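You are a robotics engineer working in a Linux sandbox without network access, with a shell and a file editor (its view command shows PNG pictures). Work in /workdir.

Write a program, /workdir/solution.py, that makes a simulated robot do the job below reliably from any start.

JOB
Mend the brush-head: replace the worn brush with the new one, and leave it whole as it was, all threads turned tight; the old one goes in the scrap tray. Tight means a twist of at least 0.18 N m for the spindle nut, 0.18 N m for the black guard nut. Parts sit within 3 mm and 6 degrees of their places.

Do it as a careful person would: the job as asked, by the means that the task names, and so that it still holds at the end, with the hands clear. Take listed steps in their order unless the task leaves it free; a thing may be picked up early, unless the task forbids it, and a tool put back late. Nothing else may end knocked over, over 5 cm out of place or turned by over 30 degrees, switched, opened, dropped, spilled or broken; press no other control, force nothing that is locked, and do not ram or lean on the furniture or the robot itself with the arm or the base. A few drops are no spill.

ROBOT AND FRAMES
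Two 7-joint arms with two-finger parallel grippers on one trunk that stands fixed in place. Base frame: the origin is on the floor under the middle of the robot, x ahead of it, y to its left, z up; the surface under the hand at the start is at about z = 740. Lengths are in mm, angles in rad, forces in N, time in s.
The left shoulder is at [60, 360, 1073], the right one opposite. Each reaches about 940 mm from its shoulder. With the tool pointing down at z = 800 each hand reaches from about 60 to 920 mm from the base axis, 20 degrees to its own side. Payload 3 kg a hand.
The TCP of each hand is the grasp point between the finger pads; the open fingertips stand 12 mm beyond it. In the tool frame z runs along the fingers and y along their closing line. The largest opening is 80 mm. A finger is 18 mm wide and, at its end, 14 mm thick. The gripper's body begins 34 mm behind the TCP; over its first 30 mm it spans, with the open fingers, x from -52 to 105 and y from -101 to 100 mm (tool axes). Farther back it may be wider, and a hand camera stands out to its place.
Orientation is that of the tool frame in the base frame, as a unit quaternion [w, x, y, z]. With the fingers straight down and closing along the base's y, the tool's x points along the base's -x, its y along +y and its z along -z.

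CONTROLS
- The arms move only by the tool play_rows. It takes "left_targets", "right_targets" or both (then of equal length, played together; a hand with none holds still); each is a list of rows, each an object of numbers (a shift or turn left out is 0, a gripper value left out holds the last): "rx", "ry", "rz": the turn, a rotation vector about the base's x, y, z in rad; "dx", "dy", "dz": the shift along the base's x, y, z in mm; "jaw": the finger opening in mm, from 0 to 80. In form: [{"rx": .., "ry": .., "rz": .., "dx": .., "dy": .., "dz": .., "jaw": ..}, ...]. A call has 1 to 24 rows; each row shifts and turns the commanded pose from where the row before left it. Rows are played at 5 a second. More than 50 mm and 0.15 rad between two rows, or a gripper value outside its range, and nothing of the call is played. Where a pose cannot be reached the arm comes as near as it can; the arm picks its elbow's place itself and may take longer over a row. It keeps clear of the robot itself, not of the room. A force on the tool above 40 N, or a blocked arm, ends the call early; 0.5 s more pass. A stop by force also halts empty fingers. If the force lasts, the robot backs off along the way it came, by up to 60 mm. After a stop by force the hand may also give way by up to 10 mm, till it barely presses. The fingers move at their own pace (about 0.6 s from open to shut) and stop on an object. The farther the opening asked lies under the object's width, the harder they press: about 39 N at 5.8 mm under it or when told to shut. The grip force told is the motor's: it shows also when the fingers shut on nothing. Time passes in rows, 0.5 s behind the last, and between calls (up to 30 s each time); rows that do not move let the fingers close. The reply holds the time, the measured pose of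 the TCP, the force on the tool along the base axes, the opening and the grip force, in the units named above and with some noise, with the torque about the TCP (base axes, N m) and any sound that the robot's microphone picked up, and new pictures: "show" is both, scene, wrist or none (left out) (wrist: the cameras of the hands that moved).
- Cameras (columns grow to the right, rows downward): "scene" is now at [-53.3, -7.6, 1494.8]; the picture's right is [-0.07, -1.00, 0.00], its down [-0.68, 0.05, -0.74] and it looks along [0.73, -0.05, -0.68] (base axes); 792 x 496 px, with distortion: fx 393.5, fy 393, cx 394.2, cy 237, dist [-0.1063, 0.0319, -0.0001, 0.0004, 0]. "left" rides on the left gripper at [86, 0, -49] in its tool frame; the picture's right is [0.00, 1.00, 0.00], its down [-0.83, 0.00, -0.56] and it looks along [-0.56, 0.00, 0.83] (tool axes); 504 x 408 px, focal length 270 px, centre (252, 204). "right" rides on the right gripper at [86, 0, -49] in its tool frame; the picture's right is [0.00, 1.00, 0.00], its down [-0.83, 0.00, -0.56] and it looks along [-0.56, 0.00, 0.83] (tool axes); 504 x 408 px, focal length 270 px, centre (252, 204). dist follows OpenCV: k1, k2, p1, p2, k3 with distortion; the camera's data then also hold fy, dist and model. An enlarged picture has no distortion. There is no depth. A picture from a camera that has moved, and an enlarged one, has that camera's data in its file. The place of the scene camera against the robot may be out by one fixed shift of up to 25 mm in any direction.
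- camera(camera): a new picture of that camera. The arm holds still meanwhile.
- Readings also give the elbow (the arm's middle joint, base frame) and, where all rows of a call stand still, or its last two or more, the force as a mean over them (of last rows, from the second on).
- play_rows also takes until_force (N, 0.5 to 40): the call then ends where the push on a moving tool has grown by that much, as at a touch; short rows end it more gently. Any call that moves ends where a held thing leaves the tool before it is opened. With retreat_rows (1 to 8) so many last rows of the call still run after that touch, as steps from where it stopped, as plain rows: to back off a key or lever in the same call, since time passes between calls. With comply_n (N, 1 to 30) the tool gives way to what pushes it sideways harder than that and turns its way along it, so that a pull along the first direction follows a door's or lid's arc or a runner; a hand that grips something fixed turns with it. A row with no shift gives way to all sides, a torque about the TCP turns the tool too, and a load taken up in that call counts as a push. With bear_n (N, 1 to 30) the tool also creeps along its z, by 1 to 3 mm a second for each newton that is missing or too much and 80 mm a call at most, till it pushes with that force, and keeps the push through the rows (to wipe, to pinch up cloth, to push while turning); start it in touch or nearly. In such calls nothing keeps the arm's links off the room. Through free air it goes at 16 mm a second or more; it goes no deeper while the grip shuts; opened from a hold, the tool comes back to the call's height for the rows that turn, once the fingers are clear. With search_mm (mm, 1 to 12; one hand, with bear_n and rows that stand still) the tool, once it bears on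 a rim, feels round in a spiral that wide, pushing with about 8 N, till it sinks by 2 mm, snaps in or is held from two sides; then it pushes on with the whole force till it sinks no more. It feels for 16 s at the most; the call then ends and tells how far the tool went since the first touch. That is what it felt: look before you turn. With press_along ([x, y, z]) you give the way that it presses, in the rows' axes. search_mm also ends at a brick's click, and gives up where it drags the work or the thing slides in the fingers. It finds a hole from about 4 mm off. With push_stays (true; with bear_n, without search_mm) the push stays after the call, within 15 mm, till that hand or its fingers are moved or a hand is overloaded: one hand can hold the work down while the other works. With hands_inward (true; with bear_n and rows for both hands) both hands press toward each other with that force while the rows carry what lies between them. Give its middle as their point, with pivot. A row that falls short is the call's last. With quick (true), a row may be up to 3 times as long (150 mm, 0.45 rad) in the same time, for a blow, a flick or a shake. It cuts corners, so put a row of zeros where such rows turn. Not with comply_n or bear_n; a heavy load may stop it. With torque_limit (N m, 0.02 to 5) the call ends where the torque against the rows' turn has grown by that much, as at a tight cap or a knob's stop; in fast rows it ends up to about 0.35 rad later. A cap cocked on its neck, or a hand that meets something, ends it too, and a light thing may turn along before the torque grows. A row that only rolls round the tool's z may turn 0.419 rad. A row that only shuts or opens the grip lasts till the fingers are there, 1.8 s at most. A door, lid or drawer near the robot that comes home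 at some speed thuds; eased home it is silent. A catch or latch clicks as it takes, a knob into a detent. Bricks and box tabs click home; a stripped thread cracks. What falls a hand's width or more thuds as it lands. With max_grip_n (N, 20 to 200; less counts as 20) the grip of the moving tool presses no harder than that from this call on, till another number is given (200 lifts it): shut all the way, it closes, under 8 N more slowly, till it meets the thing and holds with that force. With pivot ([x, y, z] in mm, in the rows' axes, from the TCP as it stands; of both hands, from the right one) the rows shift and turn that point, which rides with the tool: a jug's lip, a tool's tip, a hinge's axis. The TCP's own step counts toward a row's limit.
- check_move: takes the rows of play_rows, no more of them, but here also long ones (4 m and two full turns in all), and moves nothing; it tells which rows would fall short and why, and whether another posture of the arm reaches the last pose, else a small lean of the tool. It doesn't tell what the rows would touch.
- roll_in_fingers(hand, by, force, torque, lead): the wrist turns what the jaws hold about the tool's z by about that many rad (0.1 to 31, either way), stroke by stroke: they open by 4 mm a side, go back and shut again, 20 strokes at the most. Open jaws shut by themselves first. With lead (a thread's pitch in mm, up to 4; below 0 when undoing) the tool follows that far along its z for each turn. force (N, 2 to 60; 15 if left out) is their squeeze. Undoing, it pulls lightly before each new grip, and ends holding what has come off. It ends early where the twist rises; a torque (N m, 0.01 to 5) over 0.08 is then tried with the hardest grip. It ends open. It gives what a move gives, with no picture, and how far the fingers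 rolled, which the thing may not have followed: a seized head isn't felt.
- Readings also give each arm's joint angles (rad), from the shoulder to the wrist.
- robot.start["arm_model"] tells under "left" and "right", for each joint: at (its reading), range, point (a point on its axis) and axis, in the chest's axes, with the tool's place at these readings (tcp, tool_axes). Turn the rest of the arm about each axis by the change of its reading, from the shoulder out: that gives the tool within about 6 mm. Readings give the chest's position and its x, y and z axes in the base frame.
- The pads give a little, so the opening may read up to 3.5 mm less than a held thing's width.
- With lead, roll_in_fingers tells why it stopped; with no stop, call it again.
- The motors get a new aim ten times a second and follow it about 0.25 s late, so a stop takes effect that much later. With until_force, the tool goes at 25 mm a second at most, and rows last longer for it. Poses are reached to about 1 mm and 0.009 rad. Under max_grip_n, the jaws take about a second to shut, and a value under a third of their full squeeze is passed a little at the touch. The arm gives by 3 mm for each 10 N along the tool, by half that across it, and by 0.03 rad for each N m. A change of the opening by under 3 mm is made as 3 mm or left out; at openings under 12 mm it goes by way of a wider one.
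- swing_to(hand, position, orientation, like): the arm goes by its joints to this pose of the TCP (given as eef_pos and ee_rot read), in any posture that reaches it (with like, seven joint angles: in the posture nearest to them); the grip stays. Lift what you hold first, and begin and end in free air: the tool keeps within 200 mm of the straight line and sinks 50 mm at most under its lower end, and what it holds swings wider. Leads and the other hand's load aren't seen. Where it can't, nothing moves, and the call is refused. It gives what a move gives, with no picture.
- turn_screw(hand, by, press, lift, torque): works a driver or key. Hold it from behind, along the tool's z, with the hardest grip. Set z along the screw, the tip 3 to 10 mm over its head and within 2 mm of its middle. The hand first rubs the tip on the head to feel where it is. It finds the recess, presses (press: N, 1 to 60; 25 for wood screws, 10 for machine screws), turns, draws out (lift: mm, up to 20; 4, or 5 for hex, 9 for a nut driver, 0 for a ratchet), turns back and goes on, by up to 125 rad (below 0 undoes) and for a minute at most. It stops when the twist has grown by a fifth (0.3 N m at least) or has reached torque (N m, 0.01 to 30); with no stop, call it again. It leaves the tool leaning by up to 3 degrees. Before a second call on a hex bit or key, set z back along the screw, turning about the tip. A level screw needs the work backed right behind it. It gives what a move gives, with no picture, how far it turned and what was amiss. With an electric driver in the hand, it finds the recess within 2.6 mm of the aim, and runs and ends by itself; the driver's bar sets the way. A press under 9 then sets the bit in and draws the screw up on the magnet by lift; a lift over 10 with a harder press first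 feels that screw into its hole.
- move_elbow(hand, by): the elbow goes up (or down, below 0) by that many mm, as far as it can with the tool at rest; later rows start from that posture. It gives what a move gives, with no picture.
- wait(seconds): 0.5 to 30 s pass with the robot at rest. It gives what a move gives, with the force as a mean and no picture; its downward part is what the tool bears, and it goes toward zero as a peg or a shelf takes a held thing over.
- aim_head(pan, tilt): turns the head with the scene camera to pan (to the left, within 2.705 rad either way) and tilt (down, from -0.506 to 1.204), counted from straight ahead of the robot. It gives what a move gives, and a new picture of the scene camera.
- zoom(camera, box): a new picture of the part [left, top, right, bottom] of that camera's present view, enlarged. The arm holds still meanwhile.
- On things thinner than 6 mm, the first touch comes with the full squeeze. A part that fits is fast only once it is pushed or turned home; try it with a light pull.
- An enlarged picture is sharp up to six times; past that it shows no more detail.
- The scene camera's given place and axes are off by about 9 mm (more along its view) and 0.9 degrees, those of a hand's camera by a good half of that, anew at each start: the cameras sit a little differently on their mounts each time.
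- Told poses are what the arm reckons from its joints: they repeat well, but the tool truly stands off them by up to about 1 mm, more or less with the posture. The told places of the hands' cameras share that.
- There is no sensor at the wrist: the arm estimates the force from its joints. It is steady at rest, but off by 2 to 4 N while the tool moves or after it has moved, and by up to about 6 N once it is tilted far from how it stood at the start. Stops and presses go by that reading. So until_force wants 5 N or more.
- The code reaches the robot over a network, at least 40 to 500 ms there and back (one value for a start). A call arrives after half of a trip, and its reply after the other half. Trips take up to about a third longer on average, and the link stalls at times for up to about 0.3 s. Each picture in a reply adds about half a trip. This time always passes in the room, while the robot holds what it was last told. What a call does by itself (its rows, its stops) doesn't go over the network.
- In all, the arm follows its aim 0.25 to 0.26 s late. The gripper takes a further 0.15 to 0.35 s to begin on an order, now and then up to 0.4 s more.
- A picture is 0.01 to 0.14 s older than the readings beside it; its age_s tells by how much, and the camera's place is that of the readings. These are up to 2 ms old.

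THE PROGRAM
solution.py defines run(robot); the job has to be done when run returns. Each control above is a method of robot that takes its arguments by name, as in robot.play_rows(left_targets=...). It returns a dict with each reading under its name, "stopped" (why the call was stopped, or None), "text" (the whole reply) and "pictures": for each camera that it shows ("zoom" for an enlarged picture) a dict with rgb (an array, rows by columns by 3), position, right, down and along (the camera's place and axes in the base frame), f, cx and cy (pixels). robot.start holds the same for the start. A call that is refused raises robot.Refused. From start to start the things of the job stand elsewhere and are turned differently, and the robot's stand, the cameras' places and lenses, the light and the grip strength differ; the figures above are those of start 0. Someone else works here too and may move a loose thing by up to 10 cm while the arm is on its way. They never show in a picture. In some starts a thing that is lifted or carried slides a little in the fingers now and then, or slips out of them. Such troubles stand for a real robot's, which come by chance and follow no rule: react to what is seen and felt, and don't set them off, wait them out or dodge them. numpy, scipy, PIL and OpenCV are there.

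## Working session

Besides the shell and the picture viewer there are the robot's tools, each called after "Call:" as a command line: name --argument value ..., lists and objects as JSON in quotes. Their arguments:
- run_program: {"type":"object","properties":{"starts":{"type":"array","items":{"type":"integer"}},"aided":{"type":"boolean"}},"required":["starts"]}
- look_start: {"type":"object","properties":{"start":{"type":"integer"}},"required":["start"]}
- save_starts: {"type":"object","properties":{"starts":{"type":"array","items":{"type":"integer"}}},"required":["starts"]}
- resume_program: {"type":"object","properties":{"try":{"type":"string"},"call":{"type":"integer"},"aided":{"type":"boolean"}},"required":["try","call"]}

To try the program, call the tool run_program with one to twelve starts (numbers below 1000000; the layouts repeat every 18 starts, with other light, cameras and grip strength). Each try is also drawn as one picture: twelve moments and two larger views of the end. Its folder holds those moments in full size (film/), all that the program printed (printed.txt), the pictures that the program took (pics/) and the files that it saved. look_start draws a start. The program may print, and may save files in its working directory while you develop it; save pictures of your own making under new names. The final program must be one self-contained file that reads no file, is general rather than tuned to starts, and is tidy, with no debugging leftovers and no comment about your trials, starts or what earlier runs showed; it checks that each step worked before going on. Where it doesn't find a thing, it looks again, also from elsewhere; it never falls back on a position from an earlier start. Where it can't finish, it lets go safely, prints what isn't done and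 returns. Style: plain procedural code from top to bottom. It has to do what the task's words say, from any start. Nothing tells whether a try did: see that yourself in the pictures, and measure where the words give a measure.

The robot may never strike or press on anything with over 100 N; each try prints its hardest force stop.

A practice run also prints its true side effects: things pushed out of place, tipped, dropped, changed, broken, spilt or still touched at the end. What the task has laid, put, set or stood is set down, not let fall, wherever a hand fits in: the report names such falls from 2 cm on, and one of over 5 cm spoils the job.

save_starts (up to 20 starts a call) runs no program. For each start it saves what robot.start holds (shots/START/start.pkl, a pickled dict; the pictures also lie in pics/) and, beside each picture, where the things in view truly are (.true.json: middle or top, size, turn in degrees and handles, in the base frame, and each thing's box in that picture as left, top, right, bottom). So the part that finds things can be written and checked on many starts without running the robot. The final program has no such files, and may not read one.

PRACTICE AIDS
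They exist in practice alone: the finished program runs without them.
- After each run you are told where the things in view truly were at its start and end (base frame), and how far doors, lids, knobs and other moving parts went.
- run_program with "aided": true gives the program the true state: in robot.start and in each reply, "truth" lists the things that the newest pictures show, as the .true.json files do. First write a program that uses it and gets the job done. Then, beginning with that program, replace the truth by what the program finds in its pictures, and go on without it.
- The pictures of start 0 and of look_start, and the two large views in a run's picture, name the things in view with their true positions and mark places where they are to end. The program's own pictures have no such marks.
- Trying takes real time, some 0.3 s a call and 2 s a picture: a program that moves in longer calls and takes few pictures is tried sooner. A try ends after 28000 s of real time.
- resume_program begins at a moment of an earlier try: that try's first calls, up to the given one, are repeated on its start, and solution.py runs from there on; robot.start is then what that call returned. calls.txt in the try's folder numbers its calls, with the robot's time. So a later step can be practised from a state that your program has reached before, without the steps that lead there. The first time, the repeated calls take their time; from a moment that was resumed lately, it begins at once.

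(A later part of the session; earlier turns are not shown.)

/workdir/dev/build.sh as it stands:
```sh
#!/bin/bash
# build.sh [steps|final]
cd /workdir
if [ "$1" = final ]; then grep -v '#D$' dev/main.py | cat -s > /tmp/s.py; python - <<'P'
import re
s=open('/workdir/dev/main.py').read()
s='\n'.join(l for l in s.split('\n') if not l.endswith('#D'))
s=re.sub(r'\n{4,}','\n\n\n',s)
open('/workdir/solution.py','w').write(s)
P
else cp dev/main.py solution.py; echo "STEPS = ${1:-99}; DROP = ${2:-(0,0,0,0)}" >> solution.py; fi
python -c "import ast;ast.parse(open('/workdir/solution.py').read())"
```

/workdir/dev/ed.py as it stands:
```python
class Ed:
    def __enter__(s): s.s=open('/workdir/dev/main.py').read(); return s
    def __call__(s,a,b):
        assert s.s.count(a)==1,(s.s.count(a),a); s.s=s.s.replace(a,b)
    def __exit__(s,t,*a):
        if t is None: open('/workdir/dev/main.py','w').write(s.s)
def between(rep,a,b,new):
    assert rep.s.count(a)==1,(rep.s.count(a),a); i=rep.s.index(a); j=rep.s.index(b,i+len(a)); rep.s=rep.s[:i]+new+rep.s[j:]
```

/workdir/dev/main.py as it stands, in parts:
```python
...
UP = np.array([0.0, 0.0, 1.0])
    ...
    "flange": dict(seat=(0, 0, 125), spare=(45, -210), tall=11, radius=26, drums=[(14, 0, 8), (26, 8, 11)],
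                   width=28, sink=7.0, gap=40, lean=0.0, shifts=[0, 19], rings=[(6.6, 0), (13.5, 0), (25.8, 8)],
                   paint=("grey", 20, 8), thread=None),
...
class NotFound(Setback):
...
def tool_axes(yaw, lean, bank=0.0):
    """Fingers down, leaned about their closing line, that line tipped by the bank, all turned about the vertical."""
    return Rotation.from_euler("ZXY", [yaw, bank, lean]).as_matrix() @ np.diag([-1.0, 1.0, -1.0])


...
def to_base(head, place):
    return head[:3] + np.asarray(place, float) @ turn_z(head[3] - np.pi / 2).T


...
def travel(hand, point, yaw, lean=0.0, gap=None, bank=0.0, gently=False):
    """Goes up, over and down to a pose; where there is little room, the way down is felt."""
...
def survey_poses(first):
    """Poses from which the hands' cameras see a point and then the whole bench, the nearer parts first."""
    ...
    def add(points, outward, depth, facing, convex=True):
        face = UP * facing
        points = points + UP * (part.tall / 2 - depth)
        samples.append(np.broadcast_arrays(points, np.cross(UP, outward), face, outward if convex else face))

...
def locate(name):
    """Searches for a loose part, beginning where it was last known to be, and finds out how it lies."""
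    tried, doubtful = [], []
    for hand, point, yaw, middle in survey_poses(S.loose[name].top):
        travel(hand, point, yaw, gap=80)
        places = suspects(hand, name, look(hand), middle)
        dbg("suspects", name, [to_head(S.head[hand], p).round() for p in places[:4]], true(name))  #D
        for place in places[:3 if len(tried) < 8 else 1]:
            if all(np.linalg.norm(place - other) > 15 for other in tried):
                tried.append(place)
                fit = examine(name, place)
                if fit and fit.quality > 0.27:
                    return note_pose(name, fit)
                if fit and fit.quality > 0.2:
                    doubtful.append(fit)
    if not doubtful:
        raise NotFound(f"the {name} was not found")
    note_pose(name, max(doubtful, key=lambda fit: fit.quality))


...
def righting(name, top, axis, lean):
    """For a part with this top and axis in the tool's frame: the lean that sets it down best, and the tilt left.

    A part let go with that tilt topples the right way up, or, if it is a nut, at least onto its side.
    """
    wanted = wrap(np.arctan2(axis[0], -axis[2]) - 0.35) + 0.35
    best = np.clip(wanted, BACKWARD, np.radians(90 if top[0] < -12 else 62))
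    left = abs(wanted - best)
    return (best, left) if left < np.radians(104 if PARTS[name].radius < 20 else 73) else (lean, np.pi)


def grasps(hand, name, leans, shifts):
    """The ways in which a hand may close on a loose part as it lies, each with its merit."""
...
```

Call:
run_program --starts '[330,331,332,333,334,335,336,337]' --aided true

```text
start 330: the program ran to its end; ended at 2102 s after 1147 calls; force stops 0; side effects: ph flange was dropped, not set down; ph nut was dropped, not set down; ph guard was dropped, not set down; picture: runs/029_start330/film.png
truly, at the start (base frame, mm): new brush middle [756.0, 294.0, 766.0], turned -143.0 degrees; green brush middle [686.0, -15.0, 840.0], turned -97.0 degrees; steel flange middle [686.0, -15.0, 859.0], turned -97.0 degrees; brush guard middle [686.0, -15.0, 891.0], turned -97.0 degrees; spindle nut middle [686.0, -15.0, 872.0], turned -97.0 degrees; black guard nut middle [695.0, 62.0, 897.0], turned -97.0 degrees; black guard nut middle [676.0, -93.0, 897.0], turned -97.0 degrees; worn brush middle [686.0, -15.0, 800.0], turned -97.0 degrees; scrap tray top [726.0, -302.0, 756.0], turned -97.0 degrees; polisher gearbox middle [686.0, -15.0, 826.0], turned -97.0 degrees; polisher kit board middle [691.0, -16.0, 751.0], turned -97.0 degrees
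truly, at the end (base frame, mm): new brush middle [756.0, 295.0, 766.0], turned -142.0 degrees; blue spacer middle [558.0, -101.0, 758.0], turned 150.0 degrees; green brush middle [604.0, 258.0, 794.0], turned -57.0 degrees; steel flange middle [468.0, -38.0, 745.0], turned 152.0 degrees; brush guard middle [409.0, 17.0, 747.0], turned -97.0 degrees; spindle nut middle [488.0, 59.0, 747.0], turned -145.0 degrees; black guard nut middle [498.0, 139.0, 747.0], turned -85.0 degrees; black guard nut middle [457.0, -124.0, 747.0], turned -105.0 degrees; worn brush middle [687.0, -15.0, 800.0], turned -80.0 degrees; scrap tray top [727.0, -302.0, 756.0], turned -97.0 degrees
Setback: the guard slipped out of the fingers.
Setback: the guard slipped out of the fingers.
Setback: the spindle nut slipped out of the fingers.
Setback: the flange slipped out of the fingers.
Setback: the fingers shut to 0.0 mm, which is not the flange.
Setback: the spacer slipped out of the fingers.
Setback: the green brush slipped out of the fingers.
Setback: the guard slipped out of the fingers.
Setback: the guard had to be set down on the spot.
Setback: the left nut slipped out of the fingers.
Setback: the right nut slipped out of the fingers.
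The brush-head is mended.

start 331: the program crashed; ended at 2301 s after 1175 calls; force stops 2, the hardest at 40 N; side effects: none; picture: runs/029_start331/film.png
truly, at the start (base frame, mm): new brush middle [651.0, 370.0, 766.0], turned -140.0 degrees; green brush middle [625.0, 72.0, 840.0], turned -90.0 degrees; steel flange middle [625.0, 72.0, 859.0], turned -90.0 degrees; brush guard middle [625.0, 72.0, 891.0], turned -90.0 degrees; black guard nut middle [626.0, 150.0, 897.0], turned -90.0 degrees; black guard nut middle [625.0, -6.0, 897.0], turned -90.0 degrees; worn brush middle [625.0, 72.0, 800.0], turned -90.0 degrees; scrap tray top [699.0, -208.0, 756.0], turned -90.0 degrees; scrap tray middle [699.0, -208.0, 764.0], turned -90.0 degrees; polisher gearbox middle [625.0, 72.0, 826.0], turned -90.0 degrees; polisher kit board middle [630.0, 72.0, 751.0], turned -90.0 degrees; brush-head leaflet middle [886.0, 311.0, 873.0], turned -90.0 degrees
truly, at the end (base frame, mm): new brush middle [671.0, 365.0, 766.0], turned -142.0 degrees; blue spacer middle [516.0, -28.0, 758.0], turned 8.0 degrees; green brush middle [453.0, 206.0, 754.0], turned 101.0 degrees; steel flange middle [415.0, 28.0, 745.0], turned -28.0 degrees; brush guard middle [338.0, 74.0, 747.0], turned -93.0 degrees; spindle nut middle [412.0, 123.0, 747.0], turned 24.0 degrees; black guard nut middle [522.0, 160.0, 759.0], turned -4.0 degrees; black guard nut middle [374.0, -59.0, 747.0], turned 148.0 degrees; worn brush middle [636.0, 68.0, 800.0], turned -93.0 degrees; scrap tray top [703.0, -214.0, 756.0], turned -92.0 degrees; polisher gearbox middle [637.0, 68.0, 826.0], turned -92.0 degrees; polisher kit board middle [642.0, 68.0, 751.0], turned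 -92.0 degrees
Setback: the guard slipped out of the fingers.
Setback: something is in the way of the guard.
Setback: something is in the way of the guard.
Setback: the flange slipped out of the fingers.
Setback: the fingers shut to 0.0 mm, which is not the flange.
Setback: the spacer slipped out of the fingers.
Setback: the left nut slipped out of the fingers.
Setback: the fingers shut to 0.0 mm, which is not the left nut.
Setback: the fingers shut to 0.0 mm, which is not the left nut.
Setback: something is in the way of the left nut.
Setback: something is in the way of the left nut.
Setback: something is in the way of the left nut.
Setback: something is in the way of the left nut.
Setback: the fingers shut to 0.0 mm, which is not the left nut.
Setback: the fingers shut to 0.0 mm, which is not the left nut.
Traceback (most recent call last):
  File "solution.py", line 1631, in run
    if S.reply["time_s"] < 1700: S.first = True; persist(trial, n)  #D
                                                 ~~~~~~~^^^^^^^^^^
  File "solution.py", line 1558, in persist
    return step(name)
  File "solution.py", line 1585, in trial
    take_off(name)  #D
    ~~~~~~~~^^^^^^
  File "solution.py", line 1430, in take_off
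    rescue(name)
    ~~~~~~^^^^^^
  File "solution.py", line 1235, in rescue
    close_on(hand, name, grasp.point, grasp.width, max(3.0, grasp.bite - 4.5))
    ~~~~~~~~^^^^^^^^^^^^^^^^^^^^^^^^^^^^^^^^^^^^^^^^^^^^^^^^^^^^^^^^^^^^^^^^^^
  File "solution.py", line 1116, in close_on
    grip(hand, name, width)
    ~~~~^^^^^^^^^^^^^^^^^^^
  File "solution.py", line 272, in grip
    play(hand, [{"jaw": 0}], max_grip_n=40)
    ~~~~^^^^^^^^^^^^^^^^^^^^^^^^^^^^^^^^^^^
  File "solution.py", line 232, in play
    S.reply = S.robot.play_rows(**{hand + "_targets": rows[start:start + 24]}, **options)
              ~~~~~~~~~~~~~~~~~^^^^^^^^^^^^^^^^^^^^^^^^^^^^^^^^^^^^^^^^^^^^^^^^^^^^^^^^^^
  File "solution.py", line 1591, in call
    if DROP[2] and S.reply['time_s'] > (2700 if STEPS > 20 else 2300): raise RuntimeError('practice time is up')  #D
                                                                       ^^^^^^^^^^^^^^^^^^^^^^^^^^^^^^^^^^^^^^^^^
RuntimeError: practice time is up

start 332: the program ran to its end; ended at 1453 s after 749 calls; force stops 0; side effects: ph guard was dropped, not set down; ph green was dropped, not set down; ph flange was dropped, not set down; ph nut was dropped, not set down; picture: runs/029_start332/film.png
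truly, at the start (base frame, mm): new brush middle [663.0, 134.0, 766.0], turned -122.0 degrees; green brush middle [631.0, -67.0, 840.0], turned -94.0 degrees; steel flange middle [631.0, -67.0, 859.0], turned -94.0 degrees; brush guard middle [631.0, -67.0, 891.0], turned -94.0 degrees; spindle nut middle [631.0, -67.0, 872.0], turned -94.0 degrees; black guard nut middle [636.0, 11.0, 897.0], turned -94.0 degrees; black guard nut middle [626.0, -145.0, 897.0], turned -94.0 degrees; worn brush middle [631.0, -67.0, 800.0], turned -94.0 degrees; scrap tray top [687.0, -351.0, 756.0], turned -94.0 degrees; scrap tray middle [687.0, -351.0, 764.0], turned -94.0 degrees
truly, at the end (base frame, mm): new brush middle [663.0, 134.0, 766.0], turned -122.0 degrees; blue spacer middle [511.0, -146.0, 758.0], turned -31.0 degrees; green brush middle [473.0, -72.0, 764.0], turned 59.0 degrees; steel flange middle [419.0, -99.0, 745.0], turned -3.0 degrees; brush guard middle [352.0, -51.0, 747.0], turned -93.0 degrees; spindle nut middle [429.0, -4.0, 747.0], turned -51.0 degrees; black guard nut middle [435.0, 76.0, 747.0], turned 11.0 degrees; black guard nut middle [407.0, -189.0, 747.0], turned 58.0 degrees; worn brush middle [630.0, -68.0, 800.0], turned -96.0 degrees; scrap tray top [687.0, -351.0, 756.0], turned -94.0 degrees; scrap tray middle [687.0, -351.0, 764.0], turned -94.0 degrees
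Setback: something is in the way of the spacer.
Setback: something is in the way of the spacer.
Setback: the flange slipped out of the fingers.
Setback: the green brush slipped out of the fingers.
Setback: the spindle nut slipped out of the fingers.
Setback: the guard slipped out of the fingers.
Setback: the right nut slipped out of the fingers.
Setback: the left nut slipped out of the fingers.
Setback: the guard slipped out of the fingers.
The brush-head is mended.

start 333: the program ran to its end; ended at 1399 s after 700 calls; force stops 1, the hardest at 40 N; side effects: none; picture: runs/029_start333/film.png
truly, at the start (base frame, mm): new brush middle [739.0, 243.0, 766.0], turned 119.0 degrees; green brush middle [668.0, -17.0, 840.0], turned -96.0 degrees; steel flange middle [668.0, -17.0, 859.0], turned -96.0 degrees; brush guard middle [668.0, -17.0, 891.0], turned -96.0 degrees; spindle nut middle [668.0, -17.0, 872.0], turned -96.0 degrees; black guard nut middle [675.0, 61.0, 897.0], turned -95.0 degrees; black guard nut middle [660.0, -94.0, 897.0], turned -95.0 degrees; worn brush middle [668.0, -17.0, 800.0], turned -96.0 degrees; scrap tray top [715.0, -303.0, 756.0], turned -96.0 degrees; scrap tray middle [715.0, -303.0, 764.0], turned -96.0 degrees; polisher gearbox middle [668.0, -17.0, 826.0], turned -96.0 degrees; polisher kit board middle [673.0, -17.0, 751.0], turned -96.0 degrees
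truly, at the end (base frame, mm): new brush middle [739.0, 243.0, 766.0], turned 120.0 degrees; blue spacer middle [538.0, -130.0, 758.0], turned -97.0 degrees; green brush middle [509.0, -4.0, 763.0], turned -94.0 degrees; steel flange middle [455.0, -42.0, 745.0], turned -6.0 degrees; brush guard middle [583.0, -32.0, 765.0], turned -95.0 degrees; spindle nut middle [469.0, 52.0, 747.0], turned 153.0 degrees; black guard nut middle [477.0, 134.0, 747.0], turned 16.0 degrees; black guard nut middle [444.0, -132.0, 747.0], turned -162.0 degrees; worn brush middle [669.0, -17.0, 800.0], turned -94.0 degrees; scrap tray top [716.0, -303.0, 756.0], turned -95.0 degrees
Setback: the right nut slipped out of the fingers.
Setback: the guard slipped out of the fingers.
Setback: the guard lies where no hand can get at it.
Setback: the guard lies where no hand can get at it.
Setback: the guard lies where no hand can get at it.
Setback: the guard lies where no hand can get at it.
Setback: the guard lies where no hand can get at it.
Setback: the guard lies where no hand can get at it.
Setback: the guard lies where no hand can get at it.
Setback: the guard lies where no hand can get at it.
Setback: the guard lies where no hand can get at it.
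Setback: the guard lies where no hand can get at it.
Setback: the guard lies where no hand can get at it.
Gave up because the guard lies where no hand can get at it. Not done: .
The brush-head is mended.

start 334: the program crashed; ended at 2302 s after 1192 calls; force stops 0; side effects: none; picture: runs/029_start334/film.png
truly, at the start (base frame, mm): new brush middle [742.0, 249.0, 766.0], turned -85.0 degrees; green brush middle [684.0, 65.0, 840.0], turned -83.0 degrees; steel flange middle [684.0, 65.0, 859.0], turned -83.0 degrees; brush guard middle [684.0, 65.0, 891.0], turned -83.0 degrees; black guard nut middle [675.0, 143.0, 897.0], turned -83.0 degrees; black guard nut middle [693.0, -12.0, 897.0], turned -83.0 degrees; worn brush middle [684.0, 65.0, 800.0], turned -83.0 degrees; scrap tray top [792.0, -204.0, 756.0], turned -83.0 degrees; scrap tray middle [792.0, -204.0, 764.0], turned -83.0 degrees; brush-head leaflet middle [920.0, 350.0, 873.0], turned -82.0 degrees
truly, at the end (base frame, mm): new brush middle [742.0, 249.0, 766.0], turned -85.0 degrees; blue spacer middle [576.0, -49.0, 758.0], turned -81.0 degrees; green brush middle [540.0, 48.0, 766.0], turned -83.0 degrees; steel flange middle [481.0, -5.0, 745.0], turned -173.0 degrees; brush guard middle [581.0, 51.0, 775.0], turned -84.0 degrees; spindle nut middle [476.0, 91.0, 747.0], turned 29.0 degrees; black guard nut middle [467.0, 169.0, 747.0], turned -9.0 degrees; black guard nut middle [488.0, -93.0, 747.0], turned 148.0 degrees; worn brush middle [684.0, 65.0, 800.0], turned -83.0 degrees; scrap tray top [792.0, -204.0, 756.0], turned -83.0 degrees; scrap tray middle [792.0, -204.0, 764.0], turned -83.0 degrees; polisher gearbox middle [685.0, 65.0, 826.0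], turned -83.0 degrees; polisher kit board middle [689.0, 66.0, 751.0], turned -83.0 degrees
Setback: the left nut slipped out of the fingers.
Setback: the right nut slipped out of the fingers.
Setback: the fingers shut to 0.0 mm, which is not the right nut.
Setback: the guard slipped out of the fingers.
Setback: the left hand was held up: out of reach.
Traceback (most recent call last):
  File "solution.py", line 1631, in run
    if S.reply["time_s"] < 1700: S.first = True; persist(trial, n)  #D
                                                 ~~~~~~~^^^^^^^^^^
  File "solution.py", line 1557, in persist
    locate(name)
    ~~~~~~^^^^^^
  File "solution.py", line 916, in locate
    places = suspects(hand, name, look(hand), middle)
                                  ~~~~^^^^^^
  File "solution.py", line 424, in look
    return corrected(photograph(hand, box), S.mount[hand])
                     ~~~~~~~~~~^^^^^^^^^^^
  File "solution.py", line 417, in photograph
    picture = S.robot.camera(camera=hand)["pictures"][hand]
              ~~~~~~~~~~~~~~^^^^^^^^^^^^^
  File "solution.py", line 1591, in call
    if DROP[2] and S.reply['time_s'] > (2700 if STEPS > 20 else 2300): raise RuntimeError('practice time is up')  #D
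                                                                       ^^^^^^^^^^^^^^^^^^^^^^^^^^^^^^^^^^^^^^^^^
RuntimeError: practice time is up

start 335: the program ran to its end; ended at 1911 s after 887 calls; force stops 0; side effects: ph nut was dropped, not set down; ph guard was dropped, not set down; ph green was dropped, not set down; ph flange was dropped, not set down; picture: runs/029_start335/film.png
truly, at the start (base frame, mm): new brush middle [758.0, 248.0, 766.0], turned -128.0 degrees; green brush middle [783.0, 45.0, 840.0], turned -78.0 degrees; steel flange middle [783.0, 45.0, 859.0], turned -78.0 degrees; brush guard middle [783.0, 45.0, 891.0], turned -78.0 degrees; spindle nut middle [783.0, 45.0, 872.0], turned -78.0 degrees; black guard nut middle [766.0, 121.0, 897.0], turned -78.0 degrees; black guard nut middle [799.0, -31.0, 897.0], turned -78.0 degrees; worn brush middle [783.0, 45.0, 800.0], turned -78.0 degrees; scrap tray top [916.0, -212.0, 756.0], turned -78.0 degrees; polisher gearbox middle [783.0, 45.0, 826.0], turned -78.0 degrees; polisher kit board middle [787.0, 46.0, 751.0], turned -78.0 degrees
truly, at the end (base frame, mm): new brush middle [758.0, 248.0, 766.0], turned -128.0 degrees; blue spacer middle [688.0, -79.0, 758.0], turned -28.0 degrees; green brush middle [680.0, 23.0, 766.0], turned -27.0 degrees; steel flange middle [588.0, -46.0, 745.0], turned 12.0 degrees; brush guard middle [509.0, -15.0, 747.0], turned -77.0 degrees; spindle nut middle [572.0, 50.0, 747.0], turned 125.0 degrees; black guard nut middle [554.0, 129.0, 747.0], turned 17.0 degrees; black guard nut middle [601.0, -133.0, 747.0], turned 151.0 degrees; worn brush middle [782.0, 44.0, 800.0], turned -74.0 degrees; scrap tray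 top [916.0, -213.0, 756.0], turned -78.0 degrees
Setback: the spindle nut slipped out of the fingers.
Setback: the left nut slipped out of the fingers.
Setback: the spacer slipped out of the fingers.
Setback: the flange slipped out of the fingers.
Setback: the fingers shut to 0.0 mm, which is not the flange.
Setback: the fingers shut to 0.0 mm, which is not the flange.
Setback: the right nut slipped out of the fingers.
Setback: the green brush slipped out of the fingers.
Setback: the spindle nut slipped out of the fingers.
Setback: the guard slipped out of the fingers.
Setback: the guard slipped out of the fingers.
The brush-head is mended.

start 336: the program ran to its end; ended at 1782 s after 852 calls; force stops 0; side effects: none; picture: runs/029_start336/film.png
truly, at the start (base frame, mm): new brush middle [667.0, 386.0, 766.0], turned -147.0 degrees; green brush middle [704.0, 89.0, 840.0], turned -78.0 degrees; steel flange middle [704.0, 89.0, 859.0], turned -78.0 degrees; brush guard middle [704.0, 89.0, 891.0], turned -78.0 degrees; spindle nut middle [704.0, 89.0, 872.0], turned -78.0 degrees; black guard nut middle [689.0, 165.0, 897.0], turned -78.0 degrees; black guard nut middle [720.0, 12.0, 897.0], turned -78.0 degrees; worn brush middle [704.0, 89.0, 800.0], turned -78.0 degrees; scrap tray top [835.0, -170.0, 756.0], turned -78.0 degrees; polisher gearbox middle [704.0, 89.0, 826.0], turned -78.0 degrees
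truly, at the end (base frame, mm): new brush middle [667.0, 386.0, 766.0], turned -147.0 degrees; blue spacer middle [602.0, -19.0, 758.0], turned -107.0 degrees; green brush middle [597.0, 85.0, 766.0], turned -132.0 degrees; steel flange middle [508.0, 2.0, 745.0], turned -66.0 degrees; brush guard middle [430.0, 33.0, 747.0], turned -78.0 degrees; spindle nut middle [494.0, 95.0, 747.0], turned 15.0 degrees; black guard nut middle [477.0, 174.0, 747.0], turned 25.0 degrees; black guard nut middle [521.0, -88.0, 747.0], turned 126.0 degrees; worn brush middle [704.0, 89.0, 800.0], turned -74.0 degrees; scrap tray top [835.0, -170.0, 756.0], turned -78.0 degrees
Setback: the spindle nut slipped out of the fingers.
Setback: the flange slipped out of the fingers.
Setback: the fingers shut to 0.0 mm, which is not the flange.
Setback: the fingers shut to 0.0 mm, which is not the flange.
Setback: the fingers shut to 0.0 mm, which is not the flange.
Setback: the flange could not be laid aside.
Setback: the left nut slipped out of the fingers.
Setback: the green brush slipped out of the fingers.
Setback: the right nut slipped out of the fingers.
The brush-head is mended.

start 337: the program ran to its end; ended at 1764 s after 848 calls; force stops 0; side effects: none; picture: runs/029_start337/film.png
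truly, at the start (base frame, mm): new brush middle [715.0, 243.0, 766.0], turned 99.0 degrees; green brush middle [720.0, 74.0, 840.0], turned -83.0 degrees; steel flange middle [720.0, 74.0, 859.0], turned -83.0 degrees; brush guard middle [720.0, 74.0, 891.0], turned -83.0 degrees; spindle nut middle [720.0, 74.0, 872.0], turned -83.0 degrees; black guard nut middle [711.0, 152.0, 897.0], turned -83.0 degrees; black guard nut middle [729.0, -3.0, 897.0], turned -83.0 degrees; worn brush middle [720.0, 74.0, 800.0], turned -83.0 degrees; scrap tray top [827.0, -195.0, 756.0], turned -83.0 degrees
truly, at the end (base frame, mm): new brush middle [715.0, 243.0, 766.0], turned 99.0 degrees; blue spacer middle [616.0, -44.0, 758.0], turned -86.0 degrees; green brush middle [617.0, 64.0, 766.0], turned -84.0 degrees; steel flange middle [637.0, -143.0, 757.0], turned -66.0 degrees; brush guard middle [441.0, 40.0, 747.0], turned -83.0 degrees; spindle nut middle [511.0, 99.0, 747.0], turned -29.0 degrees; black guard nut middle [501.0, 179.0, 747.0], turned 29.0 degrees; black guard nut middle [524.0, -84.0, 747.0], turned 74.0 degrees; worn brush middle [719.0, 74.0, 800.0], turned -80.0 degrees; scrap tray top [827.0, -195.0, 756.0], turned -83.0 degrees
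Setback: the spindle nut slipped out of the fingers.
Setback: the flange slipped out of the fingers.
Setback: the fingers shut to 0.0 mm, which is not the flange.
Setback: the fingers shut to 0.0 mm, which is not the flange.
Setback: the fingers shut to 0.0 mm, which is not the flange.
Setback: the fingers shut to 0.0 mm, which is not the flange.
Setback: the fingers shut to 0.0 mm, which is not the flange.
Setback: the fingers shut to 0.0 mm, which is not the flange.
Setback: the flange could not be laid aside.
Setback: the fingers shut to 0.0 mm, which is not the flange.
Setback: something is in the way of the flange.
Setback: the fingers shut to 0.0 mm, which is not the flange.
Setback: something is in the way of the flange.
Gave up because something is in the way of the flange. Not done: .
The brush-head is mended.
```

```bash
cd /workdir; cat > dev/c.sh <<'E'
#!/bin/bash
sed -E 's/ e=\[[^]]*\]//; s/eR=\[[^]]*\] //; s/\[\([-0-9]+, [0-9]+\).*\)\] //; s/Tz=.*w=/w=/; s/g=.*q=\[[^]]*\]//; s/ \((left|right) hand\).*//; s/(True|False) \[[^]]*\]/\1/; s/ +/ /g' | cut -c1-${1:-140}
E
chmod +x dev/c.sh; awk '/===== take_off spacer/{f=1} f' runs/029_start332/log.txt | head -24 | dev/c.sh
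```

```text
# [454|253] ===== take_off spacer
[456.6|254] r n=7 at [ -0. -0.14 209.61] yaw=176 lean=45 F=[ 1.9 -1.4 -0.4] w=80.0 
# [457|255] refresh right [-0.37 -0.09 0. -0.01] [0.2 0.2 0.1 0.2]
[458.1|256] r n=1 at [ -0.11 0.23 209.61] yaw=176 lean=45 F=[ 2.1 -1.3 -0.7] w=44.0 
[459.5|257] r n=4 at [ 0.02 -0.37 115.61] yaw=176 lean=45 F=[ 1.9 -1.6 -0.9] w=44.0 
[462.1|258] r n=10 {'until_force': 6} at [-0.18 -0.28 90.81] yaw=176 lean=45 F=[ 1.2 -0.3 -1.1] w=44.0 
[463.8|259] r n=1 {'max_grip_n': 40} at [-0.18 -0.28 90.61] yaw=176 lean=45 F=[ 1.1 -0.2 -1.4] w=27.0 
# [464|259] gripped spacer 27.0 [-0.27 0.2 0.06] T[631. -68. 820.]y-94t0
[467.3|260] r n=14 {'until_force': 10} at [ 0.2 0.04 160.41] yaw=176 lean=45 F=[ 0.3 -1.2 -2.2] w=27.0 
# [467|261] best of 20 0 right [ 100. -118. 28.55] [166. 45. 0.] room 7.6 merit 7.3
[470.4|262] r n=7 at [ 99.54 -117.76 209.71] yaw=166 lean=45 F=[ 1.3 -1.4 -0.6] w=27.0 
[472.0|263] r n=5 at [ 99.25 -117.88 47.91] yaw=166 lean=45 F=[ 2.4 -2. -1.9] w=27.0 
[474.6|264] r n=16 {'until_force': 6} at [ 99.73 -117.65 28.21] yaw=166 lean=45 F=[ 2.3 -1. 0.1] w=27.0 stopped in row 10
# [475|264] set down spacer [ 0.36 0.25 -0.34] T[ 507. -160. 758.]y-104t0
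[475.9|265] r n=1 at [ 99.73 -117.65 28.21] yaw=167 lean=45 F=[ 2.3 -1. 0. ] w=40.0 
[477.1|266] r n=3 at [ 99.36 -118.08 82.91] yaw=167 lean=45 F=[ 3. 0. -1.6] w=40.0 
# [477|267] spot spacer 0.73 [0.61 0.08 0. ] [ 99.88 -117.39 24. ] 0.0 T[ 507. -160. 758.]y-104t0 [ 506.95 -159.36 764.19]
# [477|267] ===== trial spacer
# [477|268] best of 1 0 right [ 99.88 -117.39 28.55] [166. 45. -0.] room 7.6 merit 4.2
[479.9|269] r n=6 at [ 99.15 -117.99 210.11] yaw=166 lean=45 F=[ 2.9 -0.7 -2.2] w=68.0 
[481.3|270] r n=4 at [ 99.91 -117.24 78.31] yaw=166 lean=45 F=[3.5 1. 0.6] w=68.0 
# [481|271] spot spacer 0.03 [-11.83 2.28 0. ] [ 98.34 -129.34 24. ] 0.0 T[ 554. -132. 758.]y-105t0 [ 495.12 -157.09 764.19]
[486.5|272] r n=21 at [ 99.46 -127.89 269.81] yaw=-4 lean=0 F=[-1.4 -0.3 -2.1] w=80.0 
# [486|273] suspects spacer [array([ 68., -71., 20.])] T[ 554. -132. 758.]y-105t0
```

```bash
cd /workdir; for s in 330 331 335 336 337; do echo "== $s"; grep -E ' FIT |best of|SETBACK' runs/029_start$s/log.txt | grep -B2 -m1 'shut to 0.0 mm, which is not the flange' | head -2 | dev/c.sh 120; done; echo; grep -E ' FIT |best of|SETBACK' runs/029_start331/log.txt | grep -B2 -m3 'not the left nut\|way of the left nut' | dev/c.sh 130;  grep -E ' FIT |best of|SETBACK' runs/029_start334/log.txt | grep -B2 -m1 'not the right nut' | dev/c.sh 130; grep -B3 -m1 'on the spot' runs/029_start330/log.txt | dev/c.sh 230
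```

```text
== 330
# [936|506] FIT flange 0.63 [ 92.8 -133.8 16.9] tilt 179.0 True T[543. -92. 757.]y-64t180
# [950|508] best of 423 0 left [ 74.93 -135.23 25.9 ] [-87. 0. -1.] room 8.0 merit -10.6
== 331
# [1074|564] FIT flange 0.57 [ 32.3 -72.2 29.2] tilt 30.0 True T[553. 40. 769.]y-13t28
# [1074|565] best of 4 0 left [ 36.52 -67.28 40.51] [-0. 0. 20.] room 0.3 merit -5.9
== 335
# [963|467] FIT flange 0.6 [ 96.3 -216.3 4.5] tilt 178.0 True T[592. -96. 745.]y66t180
# [963|468] best of 207 0 right [ 115.33 -215.96 12.97] [102. 0. 2.] room 8.0 merit -10.2
== 336
# [944|467] FIT flange 0.62 [ 189.6 -108.3 16.4] tilt 178.0 True T[ 637. -119. 757.]y-94t180
# [944|468] best of 441 0 right [ 208.56 -104.87 26.86] [112. -22. 1.] room 8.0 merit -1.5
== 337
# [719|383] FIT flange 0.5 [ 191.4 -109.6 15.4] tilt 178.0 True T[ 634. -129. 757.]y96t180
# [719|384] best of 268 0 right [191.42 -90.31 25.73] [187. -22. 0.] room 1.8 merit -9.8

# [1484|765] FIT left nut 0.34 [-130.6 -203.4 26.7] tilt 20.0 True T[508. 160. 759.]y-2t0 T[374. -59. 747.]y148t0
# [1484|766] best of 244 0 left [-129.92 -205.96 34.05] [-90. 0. 19.] room 8.0 merit 5.5
# [1512|774] SETBACK the fingers shut to 0.0 mm, which is not the left nut
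# [1525|785] FIT left nut 0.34 [-130.1 -186.8 26.3] tilt 18.0 True T[508. 160. 759.]y-2t0 T[374. -59. 747.]y148t0
# [1525|786] best of 248 0 left [-129.4 -188.99 33.76] [-90. 0. 17.] room 8.0 merit 5.6
# [1554|794] SETBACK the fingers shut to 0.0 mm, which is not the left nut
--
# [1617|828] FIT left nut 0.35 [-132.8 -169.4 18.1] tilt 17.0 True T[521. 160. 759.]y-4t0 T[374. -59. 747.]y148t0
# [1617|829] best of 233 0 left [-131.38 -171.35 26.13] [-90. 0. 14.] room 8.0 merit 5.5
# [1641|834] SETBACK something is in the way of the left nut
# [759|414] FIT right nut 0.52 [ 191.3 -120. 19.8] tilt 5.0 True T[467. 169. 747.]y-9t0 T[ 588. -138. 759.]y144t0
# [759|415] best of 242 0 right [ 190.75 -119.96 26. ] [97. 0. -0.] room 8.0 merit 6.1
# [783|421] SETBACK the fingers shut to 0.0 mm, which is not the right nut
# [1381|751] none of 22
[1384.8|752] l n=12 {'until_force': 6} at [ 84.18 -98.65 43.6 ] yaw=-97 lean=45 F=[-0.9 0.3 0. ] w=47.6 stopped in row 8
[1386.0|753] l n=1 at [ 84.19 -98.75 43.5 ] yaw=-96 lean=45 F=[-1.2 0.3 -0.6] w=61.5 
# [1386|753] SETBACK the guard had to be set down on the spot
```

```bash
cd /workdir; awk '/===== trial green/{f=1} f' runs/029_start330/log.txt | grep -E ' FIT |SETBACK|rescue|set down|spot|=====|dragged' | head -14 | dev/c.sh 125; python - <<'E'
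import re,glob,numpy as np
T=[];F=[]
for f in glob.glob('runs/02[1456789]_*/log.txt'):
    seen=set()
    for l in open(f):
        m=re.search(r' FIT (.*?) (0\.\d+) .* True \[([^]]*)\] (T.*)',l)
        if not m: continue
        p=np.array(m[3].split(),float); ts=[np.array(t.split(),float) for t in re.findall(r'T\[([^]]*)\]',m[4])]
        key=(m[1],*(p/15).round())
        if key in seen: continue
        seen.add(key)
        (T if min(np.linalg.norm(p-t) for t in ts)<10 else F).append(float(m[2]))
b=[0,.2,.27,.32,.37,.42,.5,1]
print(np.histogram(T,b)[0],np.histogram(F,b)[0])
E
```

```text
# [1260|664] ===== trial green brush
# [1266|668] spot green brush 0.66 [-2.99 -1.08 0. ] [ 1.41 -106.94 40. ] 0.0 T[580. -4. 766.]y-97t0 [580.35 -4.03 779.86]
# [1275|674] SETBACK the green brush slipped out of the fingers
# [1290|686] FIT green brush 0.64 [ 0.7 -106.9 25.8] tilt 1.0 True T[580. -4. 766.]y-97t0
# [1290|686] ===== trial guard
# [1305|692] spot guard 0.58 [-0.18 0.08 0. ] [ -0.56 -279.82 6. ] 83.5 T[409. 18. 747.]y-97t0 [408.84 17.75 745.86]
# [1318|700] SETBACK the guard slipped out of the fingers
# [1331|712] FIT guard 0.54 [ 4.3 -99.4 42.5] tilt 1.0 True T[586. -8. 787.]y-97t0
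# [1350|721] FIT guard 0.65 [ 4.4 -100.2 42.6] tilt 0.0 True T[586. -8. 787.]y-97t0
# [1380|728] rescue guard 47.6 48 [-0.11 0.91 0.72] T[586. -8. 787.]y-96t0
# [1386|753] SETBACK the guard had to be set down on the spot
# [1404|767] FIT guard 0.59 [ 4.3 -100.9 42.9] tilt 0.0 True T[586. -8. 787.]y-95t0
# [1419|775] FIT guard 0.66 [ 4.4 -100.5 42.7] tilt 0.0 True T[586. -8. 787.]y-95t0
# [1444|781] dragged guard [-32.63 3.92 0.88] [3.7 0.2 6.5] T[555. -3. 787.]y-95t0
[  0   0   7   3  22  40 357] [78 12  7  8  0  0  2]
```

```bash
cd /workdir/dev; cat > /tmp/e1.py <<'E'
from ed import *
with Ed() as rep:
    rep('shifts=[0, 19]','shifts=[0, 15]')
    rep('''    for hand, point, yaw, middle in survey_poses(S.loose[name].top):
        travel(hand, point, yaw, gap=80)
        places''','''    for count, (hand, point, yaw, middle) in enumerate(survey_poses(S.loose[name].top)):
        if count > 5 and any(fit.quality > 0.27 for fit in doubtful):
            break
        travel(hand, point, yaw, gap=80)
        places''')
    rep('if fit and fit.quality > 0.27:','if fit and fit.quality > 0.37:')
E
PYTHONPATH=. python /tmp/e1.py; python - <<'E'
import numpy as np, main as m
S=m.S; S.head={h:np.array([700.,0,740,0]) for h in m.SIDE}; S.seated={}; S.tray=None; S.failed=[]
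S.loose={'flange':m.SimpleNamespace(top=m.to_base(S.head['left'],(90,-120,12)),axes=np.diag([-1.,1,-1]))}
for sh in (19,15,13):
  for lean in (-30,-22,0):
    g=max(m.grasps('right','flange',[np.radians(lean)],[sh]),key=lambda g:g.merit); ax=m.tool_axes(g.yaw,g.lean,g.bank); top=(S.loose['flange'].top-g.point)@ax
    print(sh,lean,round(g.merit,1),round(g.room,1),top,np.degrees(m.righting('flange',top,-m.UP@ax,g.lean)))
E
cd ..; for s in 330 335 336 337; do echo "== $s"; awk '/===== trial flange/{f=1;next} /=====/{f=0} f' runs/029_start$s/log.txt | grep -E 'SETBACK|rescue|set down|best of|dragged' | sed -E 's/^# \[[^]]*\] //; s/best of [0-9]+ [0-9]+ (right|left) \[[^]]*\]/b/; s/ merit.*//; s/T\[[^]]*\]y-?[0-9]+//; s/SETBACK the fingers shut to/X/; s/ mm, which.*//; s/ flange//; s/ +/ /g' | head -14 | tr '\n' ';'; echo; done
```

```text
19 -30 -12.3 7.6 [-8.01 -0.   24.13] [-30. 180.]
19 -22 -11.2 7.8 [-11.44   0.    22.41] [-22. 180.]
19 0 -10.3 8.0 [-19.   0.  14.] [  0. 180.]
15 -30 -12.2 7.6 [-4.54 -0.   22.13] [-30. 180.]
15 -22 -11.2 8.0 [-7.73  0.   20.92] [-22. 180.]
15 0 -10.4 7.8 [-15.   0.  14.] [  0. 180.]
13 -30 -12.1 7.6 [-2.81 -0.   21.13] [-30. 180.]
13 -22 -11.2 8.0 [-5.87  0.   20.17] [-22. 180.]
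13 0 -10.4 8.0 [-13.   0.  14.] [  0. 180.]
== 330
b [83. 0. -0.] room 7.8;b [83. -0. 0.] room 8.0;SETBACK the slipped out of the fingers;b [-87. 0. -1.] room 8.0;X 0.0;b [83. 0. 2.] room 8.0;rescue 50.3 52.0 [ 0.41 -1.19 1.63] t180;b [83. -0. 0.] room 8.0;set down [ 0.2 0.26 -1. ] t180;b [ 93. -22. 0.] room 8.0;rescue 48.6 47.1 [-0.57 0.65 1.64] t180;b [143. 90. 0.] room -5.2;set down [ 1.05 -0.77 0.5 ] t72;b [83. 0. -0.] room 8.0;
== 335
b [-78. 0. -0.] room 8.0;b [-78. -0. 0.] room 8.0;SETBACK the slipped out of the fingers;b [102. 0. 2.] room 8.0;X 0.0;b [132. 0. 1.] room 8.0;rescue 42.6 47.1 [-0.19 -0.42 0.26] t180;b [102. 0. 0.] room 8.0;set down [-0.06 -0.75 -1.28] t179;b [102. 0. 0.] room 8.0;rescue 51.4 52.0 [ 0.39 -1.28 1.45] t180;b [102. 0. 0.] room 8.0;set down [ 0.61 0.23 -0.28] t180;b [102. -22. 1.] room 8.0;
== 336
b [-38. 0. -0.] room 8.0;b [-78. -0. 0.] room 8.0;SETBACK the slipped out of the fingers;b [ 92. -12. -1.] room 7.9;rescue 51.1 52.0 [-0.3 0.19 1.33] t165;b [102. -12. 0.] room 8.0;set down [ 0.71 -0.29 -2.19] t179;b [102. 0. 0.] room 8.0;rescue 51.1 52.0 [-0.34 -0.93 1.79] t180;b [102. 0. 0.] room 8.0;set down [ 0.21 -0.33 0.29] t180;b [102. 0. 0.] room 8.0;rescue 50.9 52.0 [-0.17 -0.1 -0.46] t180;b [102. 0. 0.] room 8.0;
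== 337
b [-83. 0. -0.] room 8.0;b [-83. -0. 0.] room 8.0;SETBACK the slipped out of the fingers;b [87. 0. -1.] room 8.0;rescue 49.0 52.0 [-1.23 0.23 3.42] t180;b [97. -0. 0.] room 8.0;set down [ 0.23 -0.97 -2.29] t180;b [187. -22. 0.] room 1.8;X 0.0;b [107. -22. 1.] room 7.8;X 0.0;b [137. -22. 1.] room 7.7;b [97. 0. 0.] room 8.0;dragged [ 5.91 -33.74 4.02] [0.4 3.8 6.8] t180;
```

```bash
cd /workdir; awk '/===== trial flange/{f=1;next} f' runs/029_start337/log.txt | grep -E "FIT|best of|until_force': 6|max_grip" | sed -n 12,27p | dev/c.sh 112 | sed -E 's/^#? ?\[[^]]*\] //; s/\{[^}]*\} //'
```

```text
r n=24 at [ 190.18 -110.36 27.94] yaw=97 lean=0 F=[ 0.6 0.3 -0.2] w=49.0 stopped 
FIT flange 0.5 [ 191.4 -109.6 15.4] tilt 178.0 True T[ 634. -129. 757.]y96t180
best of 268 0 right [191.42 -90.31 25.73] [187. -22. 0.] room 1.8 merit -9.8
r n=12 at [191.29 -89.54 28.94] yaw=187 lean=-22 F=[ 2.3 -0.5 1. ] w=63.8 stopped
r n=1 at [190.99 -89.5 29.64] yaw=187 lean=-22 F=[ 2. -1.7 1.4] w=0.0 
FIT flange 0.58 [ 189.7 -128.6 15.8] tilt 178.0 True T[ 615. -130. 757.]y110t180
best of 317 0 right [ 208.66 -124.99 26.13] [107. -22. 1.] room 7.8 merit -1.7
r n=13 at [ 208.72 -126.1 30.44] yaw=107 lean=-22 F=[ 0.7 -1.9 -0.8] w=64.1 stopp
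r n=1 at [ 209.1 -125.44 30.94] yaw=107 lean=-22 F=[ 1.3 -1.9 -1.3] w=0.0 
FIT flange 0.55 [ 170.2 -131.2 15.7] tilt 178.0 True T[ 610. -111. 757.]y142t180
best of 291 0 right [ 184.76 -118.66 26.16] [137. -22. 1.] room 7.7 merit -2.6
best of 122 0 right [ 170.18 -131.22 34.11] [97. 0. 0.] room 8.0 merit 8.0
r n=15 at [ 170.42 -130.43 38.24] yaw=97 lean=0 F=[1. 0. 0.3] w=0.0 stopped in ro
FIT flange 0.55 [ 203.7 -129.8 15.6] tilt 177.0 True T[ 615. -144. 757.]y142t180
best of 295 0 right [ 218.23 -117.05 25.8 ] [137. -22. 2.] room 7.1 merit -3.3
r n=13 at [ 217.64 -116.51 31.24] yaw=137 lean=-22 F=[ 0.8 -1.9 -1.1] w=63.5 stop
```

```bash
cd /workdir; sed -i 's/90 if top\[0\] < -12 else 62/90 if top[0] < -5 else 62/; s/shifts=\[0, 15\]/shifts=[0, 14]/' dev/main.py; dev/build.sh 6 '(0,30,110,0)'; echo 'TRIALS = ["flange"] * 7' >> solution.py; sed -i 's/S.reply\["time_s"\] < 1700/S.reply["time_s"] < 1200/; s/else 2300)/else 1700)/' solution.py; cp dev/main.py dev/main_v2f.py
```

```text
(no output)
```

Call:
run_program --starts '[337,338,339,340]' --aided true

```text
start 337: the program ran to its end; ended at 1197 s after 622 calls; force stops 0; side effects: ph flange was dropped, not set down; picture: runs/030_start337/film.png
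truly, at the start (base frame, mm): new brush middle [715.0, 243.0, 766.0], turned 99.0 degrees; green brush middle [720.0, 74.0, 840.0], turned -83.0 degrees; steel flange middle [720.0, 74.0, 859.0], turned -83.0 degrees; brush guard middle [720.0, 74.0, 891.0], turned -83.0 degrees; spindle nut middle [720.0, 74.0, 872.0], turned -83.0 degrees; black guard nut middle [711.0, 152.0, 897.0], turned -83.0 degrees; black guard nut middle [729.0, -3.0, 897.0], turned -83.0 degrees; worn brush middle [720.0, 74.0, 800.0], turned -83.0 degrees; scrap tray top [827.0, -195.0, 756.0], turned -83.0 degrees
truly, at the end (base frame, mm): new brush middle [715.0, 243.0, 766.0], turned 99.0 degrees; green brush middle [720.0, 74.0, 840.0], turned -83.0 degrees; steel flange middle [516.0, 5.0, 745.0], turned 176.0 degrees; brush guard middle [441.0, 42.0, 747.0], turned -83.0 degrees; spindle nut middle [511.0, 99.0, 747.0], turned 29.0 degrees; black guard nut middle [502.0, 180.0, 747.0], turned 29.0 degrees; black guard nut middle [524.0, -85.0, 747.0], turned 75.0 degrees; worn brush middle [720.0, 74.0, 800.0], turned -83.0 degrees; scrap tray top [827.0, -195.0, 756.0], turned -83.0 degrees
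Setback: the flange slipped out of the fingers.
Setback: the flange slipped out of the fingers.
Setback: the flange slipped out of the fingers.
Setback: the flange slipped out of the fingers.
Setback: the flange slipped out of the fingers.
Setback: the flange slipped out of the fingers.
Setback: the flange slipped out of the fingers.
The brush-head is mended.

start 338: the program ran to its end; ended at 998 s after 571 calls; force stops 0; side effects: ph flange was dropped, not set down; picture: runs/030_start338/film.png
truly, at the start (base frame, mm): new brush middle [726.0, 122.0, 766.0], turned -169.0 degrees; green brush middle [652.0, -47.0, 840.0], turned -93.0 degrees; steel flange middle [652.0, -47.0, 859.0], turned -93.0 degrees; brush guard middle [652.0, -47.0, 891.0], turned -93.0 degrees; spindle nut middle [652.0, -47.0, 872.0], turned -93.0 degrees; black guard nut middle [656.0, 31.0, 897.0], turned -93.0 degrees; black guard nut middle [648.0, -125.0, 897.0], turned -93.0 degrees; worn brush middle [652.0, -47.0, 800.0], turned -93.0 degrees; scrap tray top [712.0, -330.0, 756.0], turned -93.0 degrees; scrap tray middle [712.0, -330.0, 764.0], turned -93.0 degrees; polisher gearbox middle [652.0, -47.0, 826.0], turned -93.0 degrees; polisher kit board middle [657.0, -47.0, 751.0], turned -93.0 degrees
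truly, at the end (base frame, mm): new brush middle [726.0, 122.0, 766.0], turned -169.0 degrees; green brush middle [652.0, -46.0, 840.0], turned -93.0 degrees; steel flange middle [440.0, -81.0, 745.0], turned -119.0 degrees; brush guard middle [371.0, -33.0, 747.0], turned -93.0 degrees; spindle nut middle [451.0, 13.0, 747.0], turned 155.0 degrees; black guard nut middle [455.0, 93.0, 747.0], turned 19.0 degrees; black guard nut middle [431.0, -171.0, 747.0], turned 65.0 degrees; worn brush middle [652.0, -46.0, 800.0], turned -93.0 degrees; scrap tray top [712.0, -330.0, 756.0], turned -93.0 degrees
Setback: the flange slipped out of the fingers.
Setback: the flange slipped out of the fingers.
Setback: the flange slipped out of the fingers.
Setback: the flange slipped out of the fingers.
Setback: the flange slipped out of the fingers.
Setback: the flange slipped out of the fingers.
Setback: the flange slipped out of the fingers.
Setback: the flange slipped out of the fingers.
Setback: the flange slipped out of the fingers.
The brush-head is mended.

start 339: the program ran to its end; ended at 1206 s after 649 calls; force stops 0; side effects: ph flange was dropped, not set down; picture: runs/030_start339/film.png
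truly, at the start (base frame, mm): new brush middle [820.0, 252.0, 766.0], turned 123.0 degrees; green brush middle [710.0, 29.0, 840.0], turned -97.0 degrees; steel flange middle [710.0, 29.0, 859.0], turned -97.0 degrees; brush guard middle [710.0, 29.0, 891.0], turned -97.0 degrees; spindle nut middle [710.0, 29.0, 872.0], turned -97.0 degrees; black guard nut middle [720.0, 107.0, 897.0], turned -97.0 degrees; black guard nut middle [700.0, -48.0, 897.0], turned -97.0 degrees; worn brush middle [710.0, 29.0, 800.0], turned -97.0 degrees; scrap tray top [750.0, -258.0, 756.0], turned -97.0 degrees; polisher gearbox middle [710.0, 29.0, 826.0], turned -97.0 degrees; scrap tray middle [750.0, -258.0, 764.0], turned -97.0 degrees; polisher kit board middle [715.0, 29.0, 751.0], turned -97.0 degrees
truly, at the end (base frame, mm): new brush middle [820.0, 252.0, 766.0], turned 123.0 degrees; green brush middle [710.0, 29.0, 840.0], turned -92.0 degrees; steel flange middle [497.0, 10.0, 745.0], turned 88.0 degrees; brush guard middle [432.0, 64.0, 747.0], turned -97.0 degrees; spindle nut middle [513.0, 105.0, 747.0], turned 16.0 degrees; black guard nut middle [523.0, 183.0, 747.0], turned 104.0 degrees; black guard nut middle [481.0, -79.0, 747.0], turned 150.0 degrees; worn brush middle [710.0, 29.0, 800.0], turned -97.0 degrees; scrap tray top [750.0, -258.0, 756.0], turned -97.0 degrees
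Setback: the flange slipped out of the fingers.
Setback: the flange slipped out of the fingers.
Setback: the flange slipped out of the fingers.
Setback: the flange slipped out of the fingers.
Setback: the fingers shut to 0.0 mm, which is not the flange.
Setback: the flange slipped out of the fingers.
Setback: the flange slipped out of the fingers.
Setback: the flange slipped out of the fingers.
The brush-head is mended.

start 340: the program ran to its end; ended at 1251 s after 594 calls; force stops 0; side effects: ph flange was dropped, not set down; picture: runs/030_start340/film.png
truly, at the start (base frame, mm): new brush middle [755.0, 279.0, 766.0], turned -123.0 degrees; green brush middle [706.0, -27.0, 840.0], turned -96.0 degrees; steel flange middle [706.0, -27.0, 859.0], turned -96.0 degrees; brush guard middle [706.0, -27.0, 891.0], turned -96.0 degrees; spindle nut middle [706.0, -27.0, 872.0], turned -96.0 degrees; black guard nut middle [714.0, 51.0, 897.0], turned -96.0 degrees; black guard nut middle [698.0, -105.0, 897.0], turned -96.0 degrees; worn brush middle [706.0, -27.0, 800.0], turned -96.0 degrees; scrap tray top [752.0, -313.0, 756.0], turned -96.0 degrees; scrap tray middle [752.0, -313.0, 764.0], turned -96.0 degrees; polisher gearbox middle [706.0, -27.0, 826.0], turned -96.0 degrees; polisher kit board middle [711.0, -27.0, 751.0], turned -96.0 degrees
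truly, at the end (base frame, mm): new brush middle [755.0, 279.0, 766.0], turned -123.0 degrees; green brush middle [707.0, -26.0, 840.0], turned -96.0 degrees; steel flange middle [492.0, -50.0, 745.0], turned 8.0 degrees; brush guard middle [427.0, 3.0, 747.0], turned -96.0 degrees; spindle nut middle [509.0, 46.0, 747.0], turned 62.0 degrees; black guard nut middle [515.0, 123.0, 747.0], turned 16.0 degrees; black guard nut middle [479.0, -138.0, 747.0], turned 151.0 degrees; worn brush middle [707.0, -27.0, 800.0], turned -96.0 degrees; scrap tray top [752.0, -313.0, 756.0], turned -96.0 degrees
Setback: the flange slipped out of the fingers.
Setback: the flange slipped out of the fingers.
Setback: the flange slipped out of the fingers.
Setback: the flange slipped out of the fingers.
Setback: the fingers shut to 0.0 mm, which is not the flange.
Setback: the flange slipped out of the fingers.
Setback: the flange slipped out of the fingers.
Setback: the flange slipped out of the fingers.
The brush-head is mended.
```

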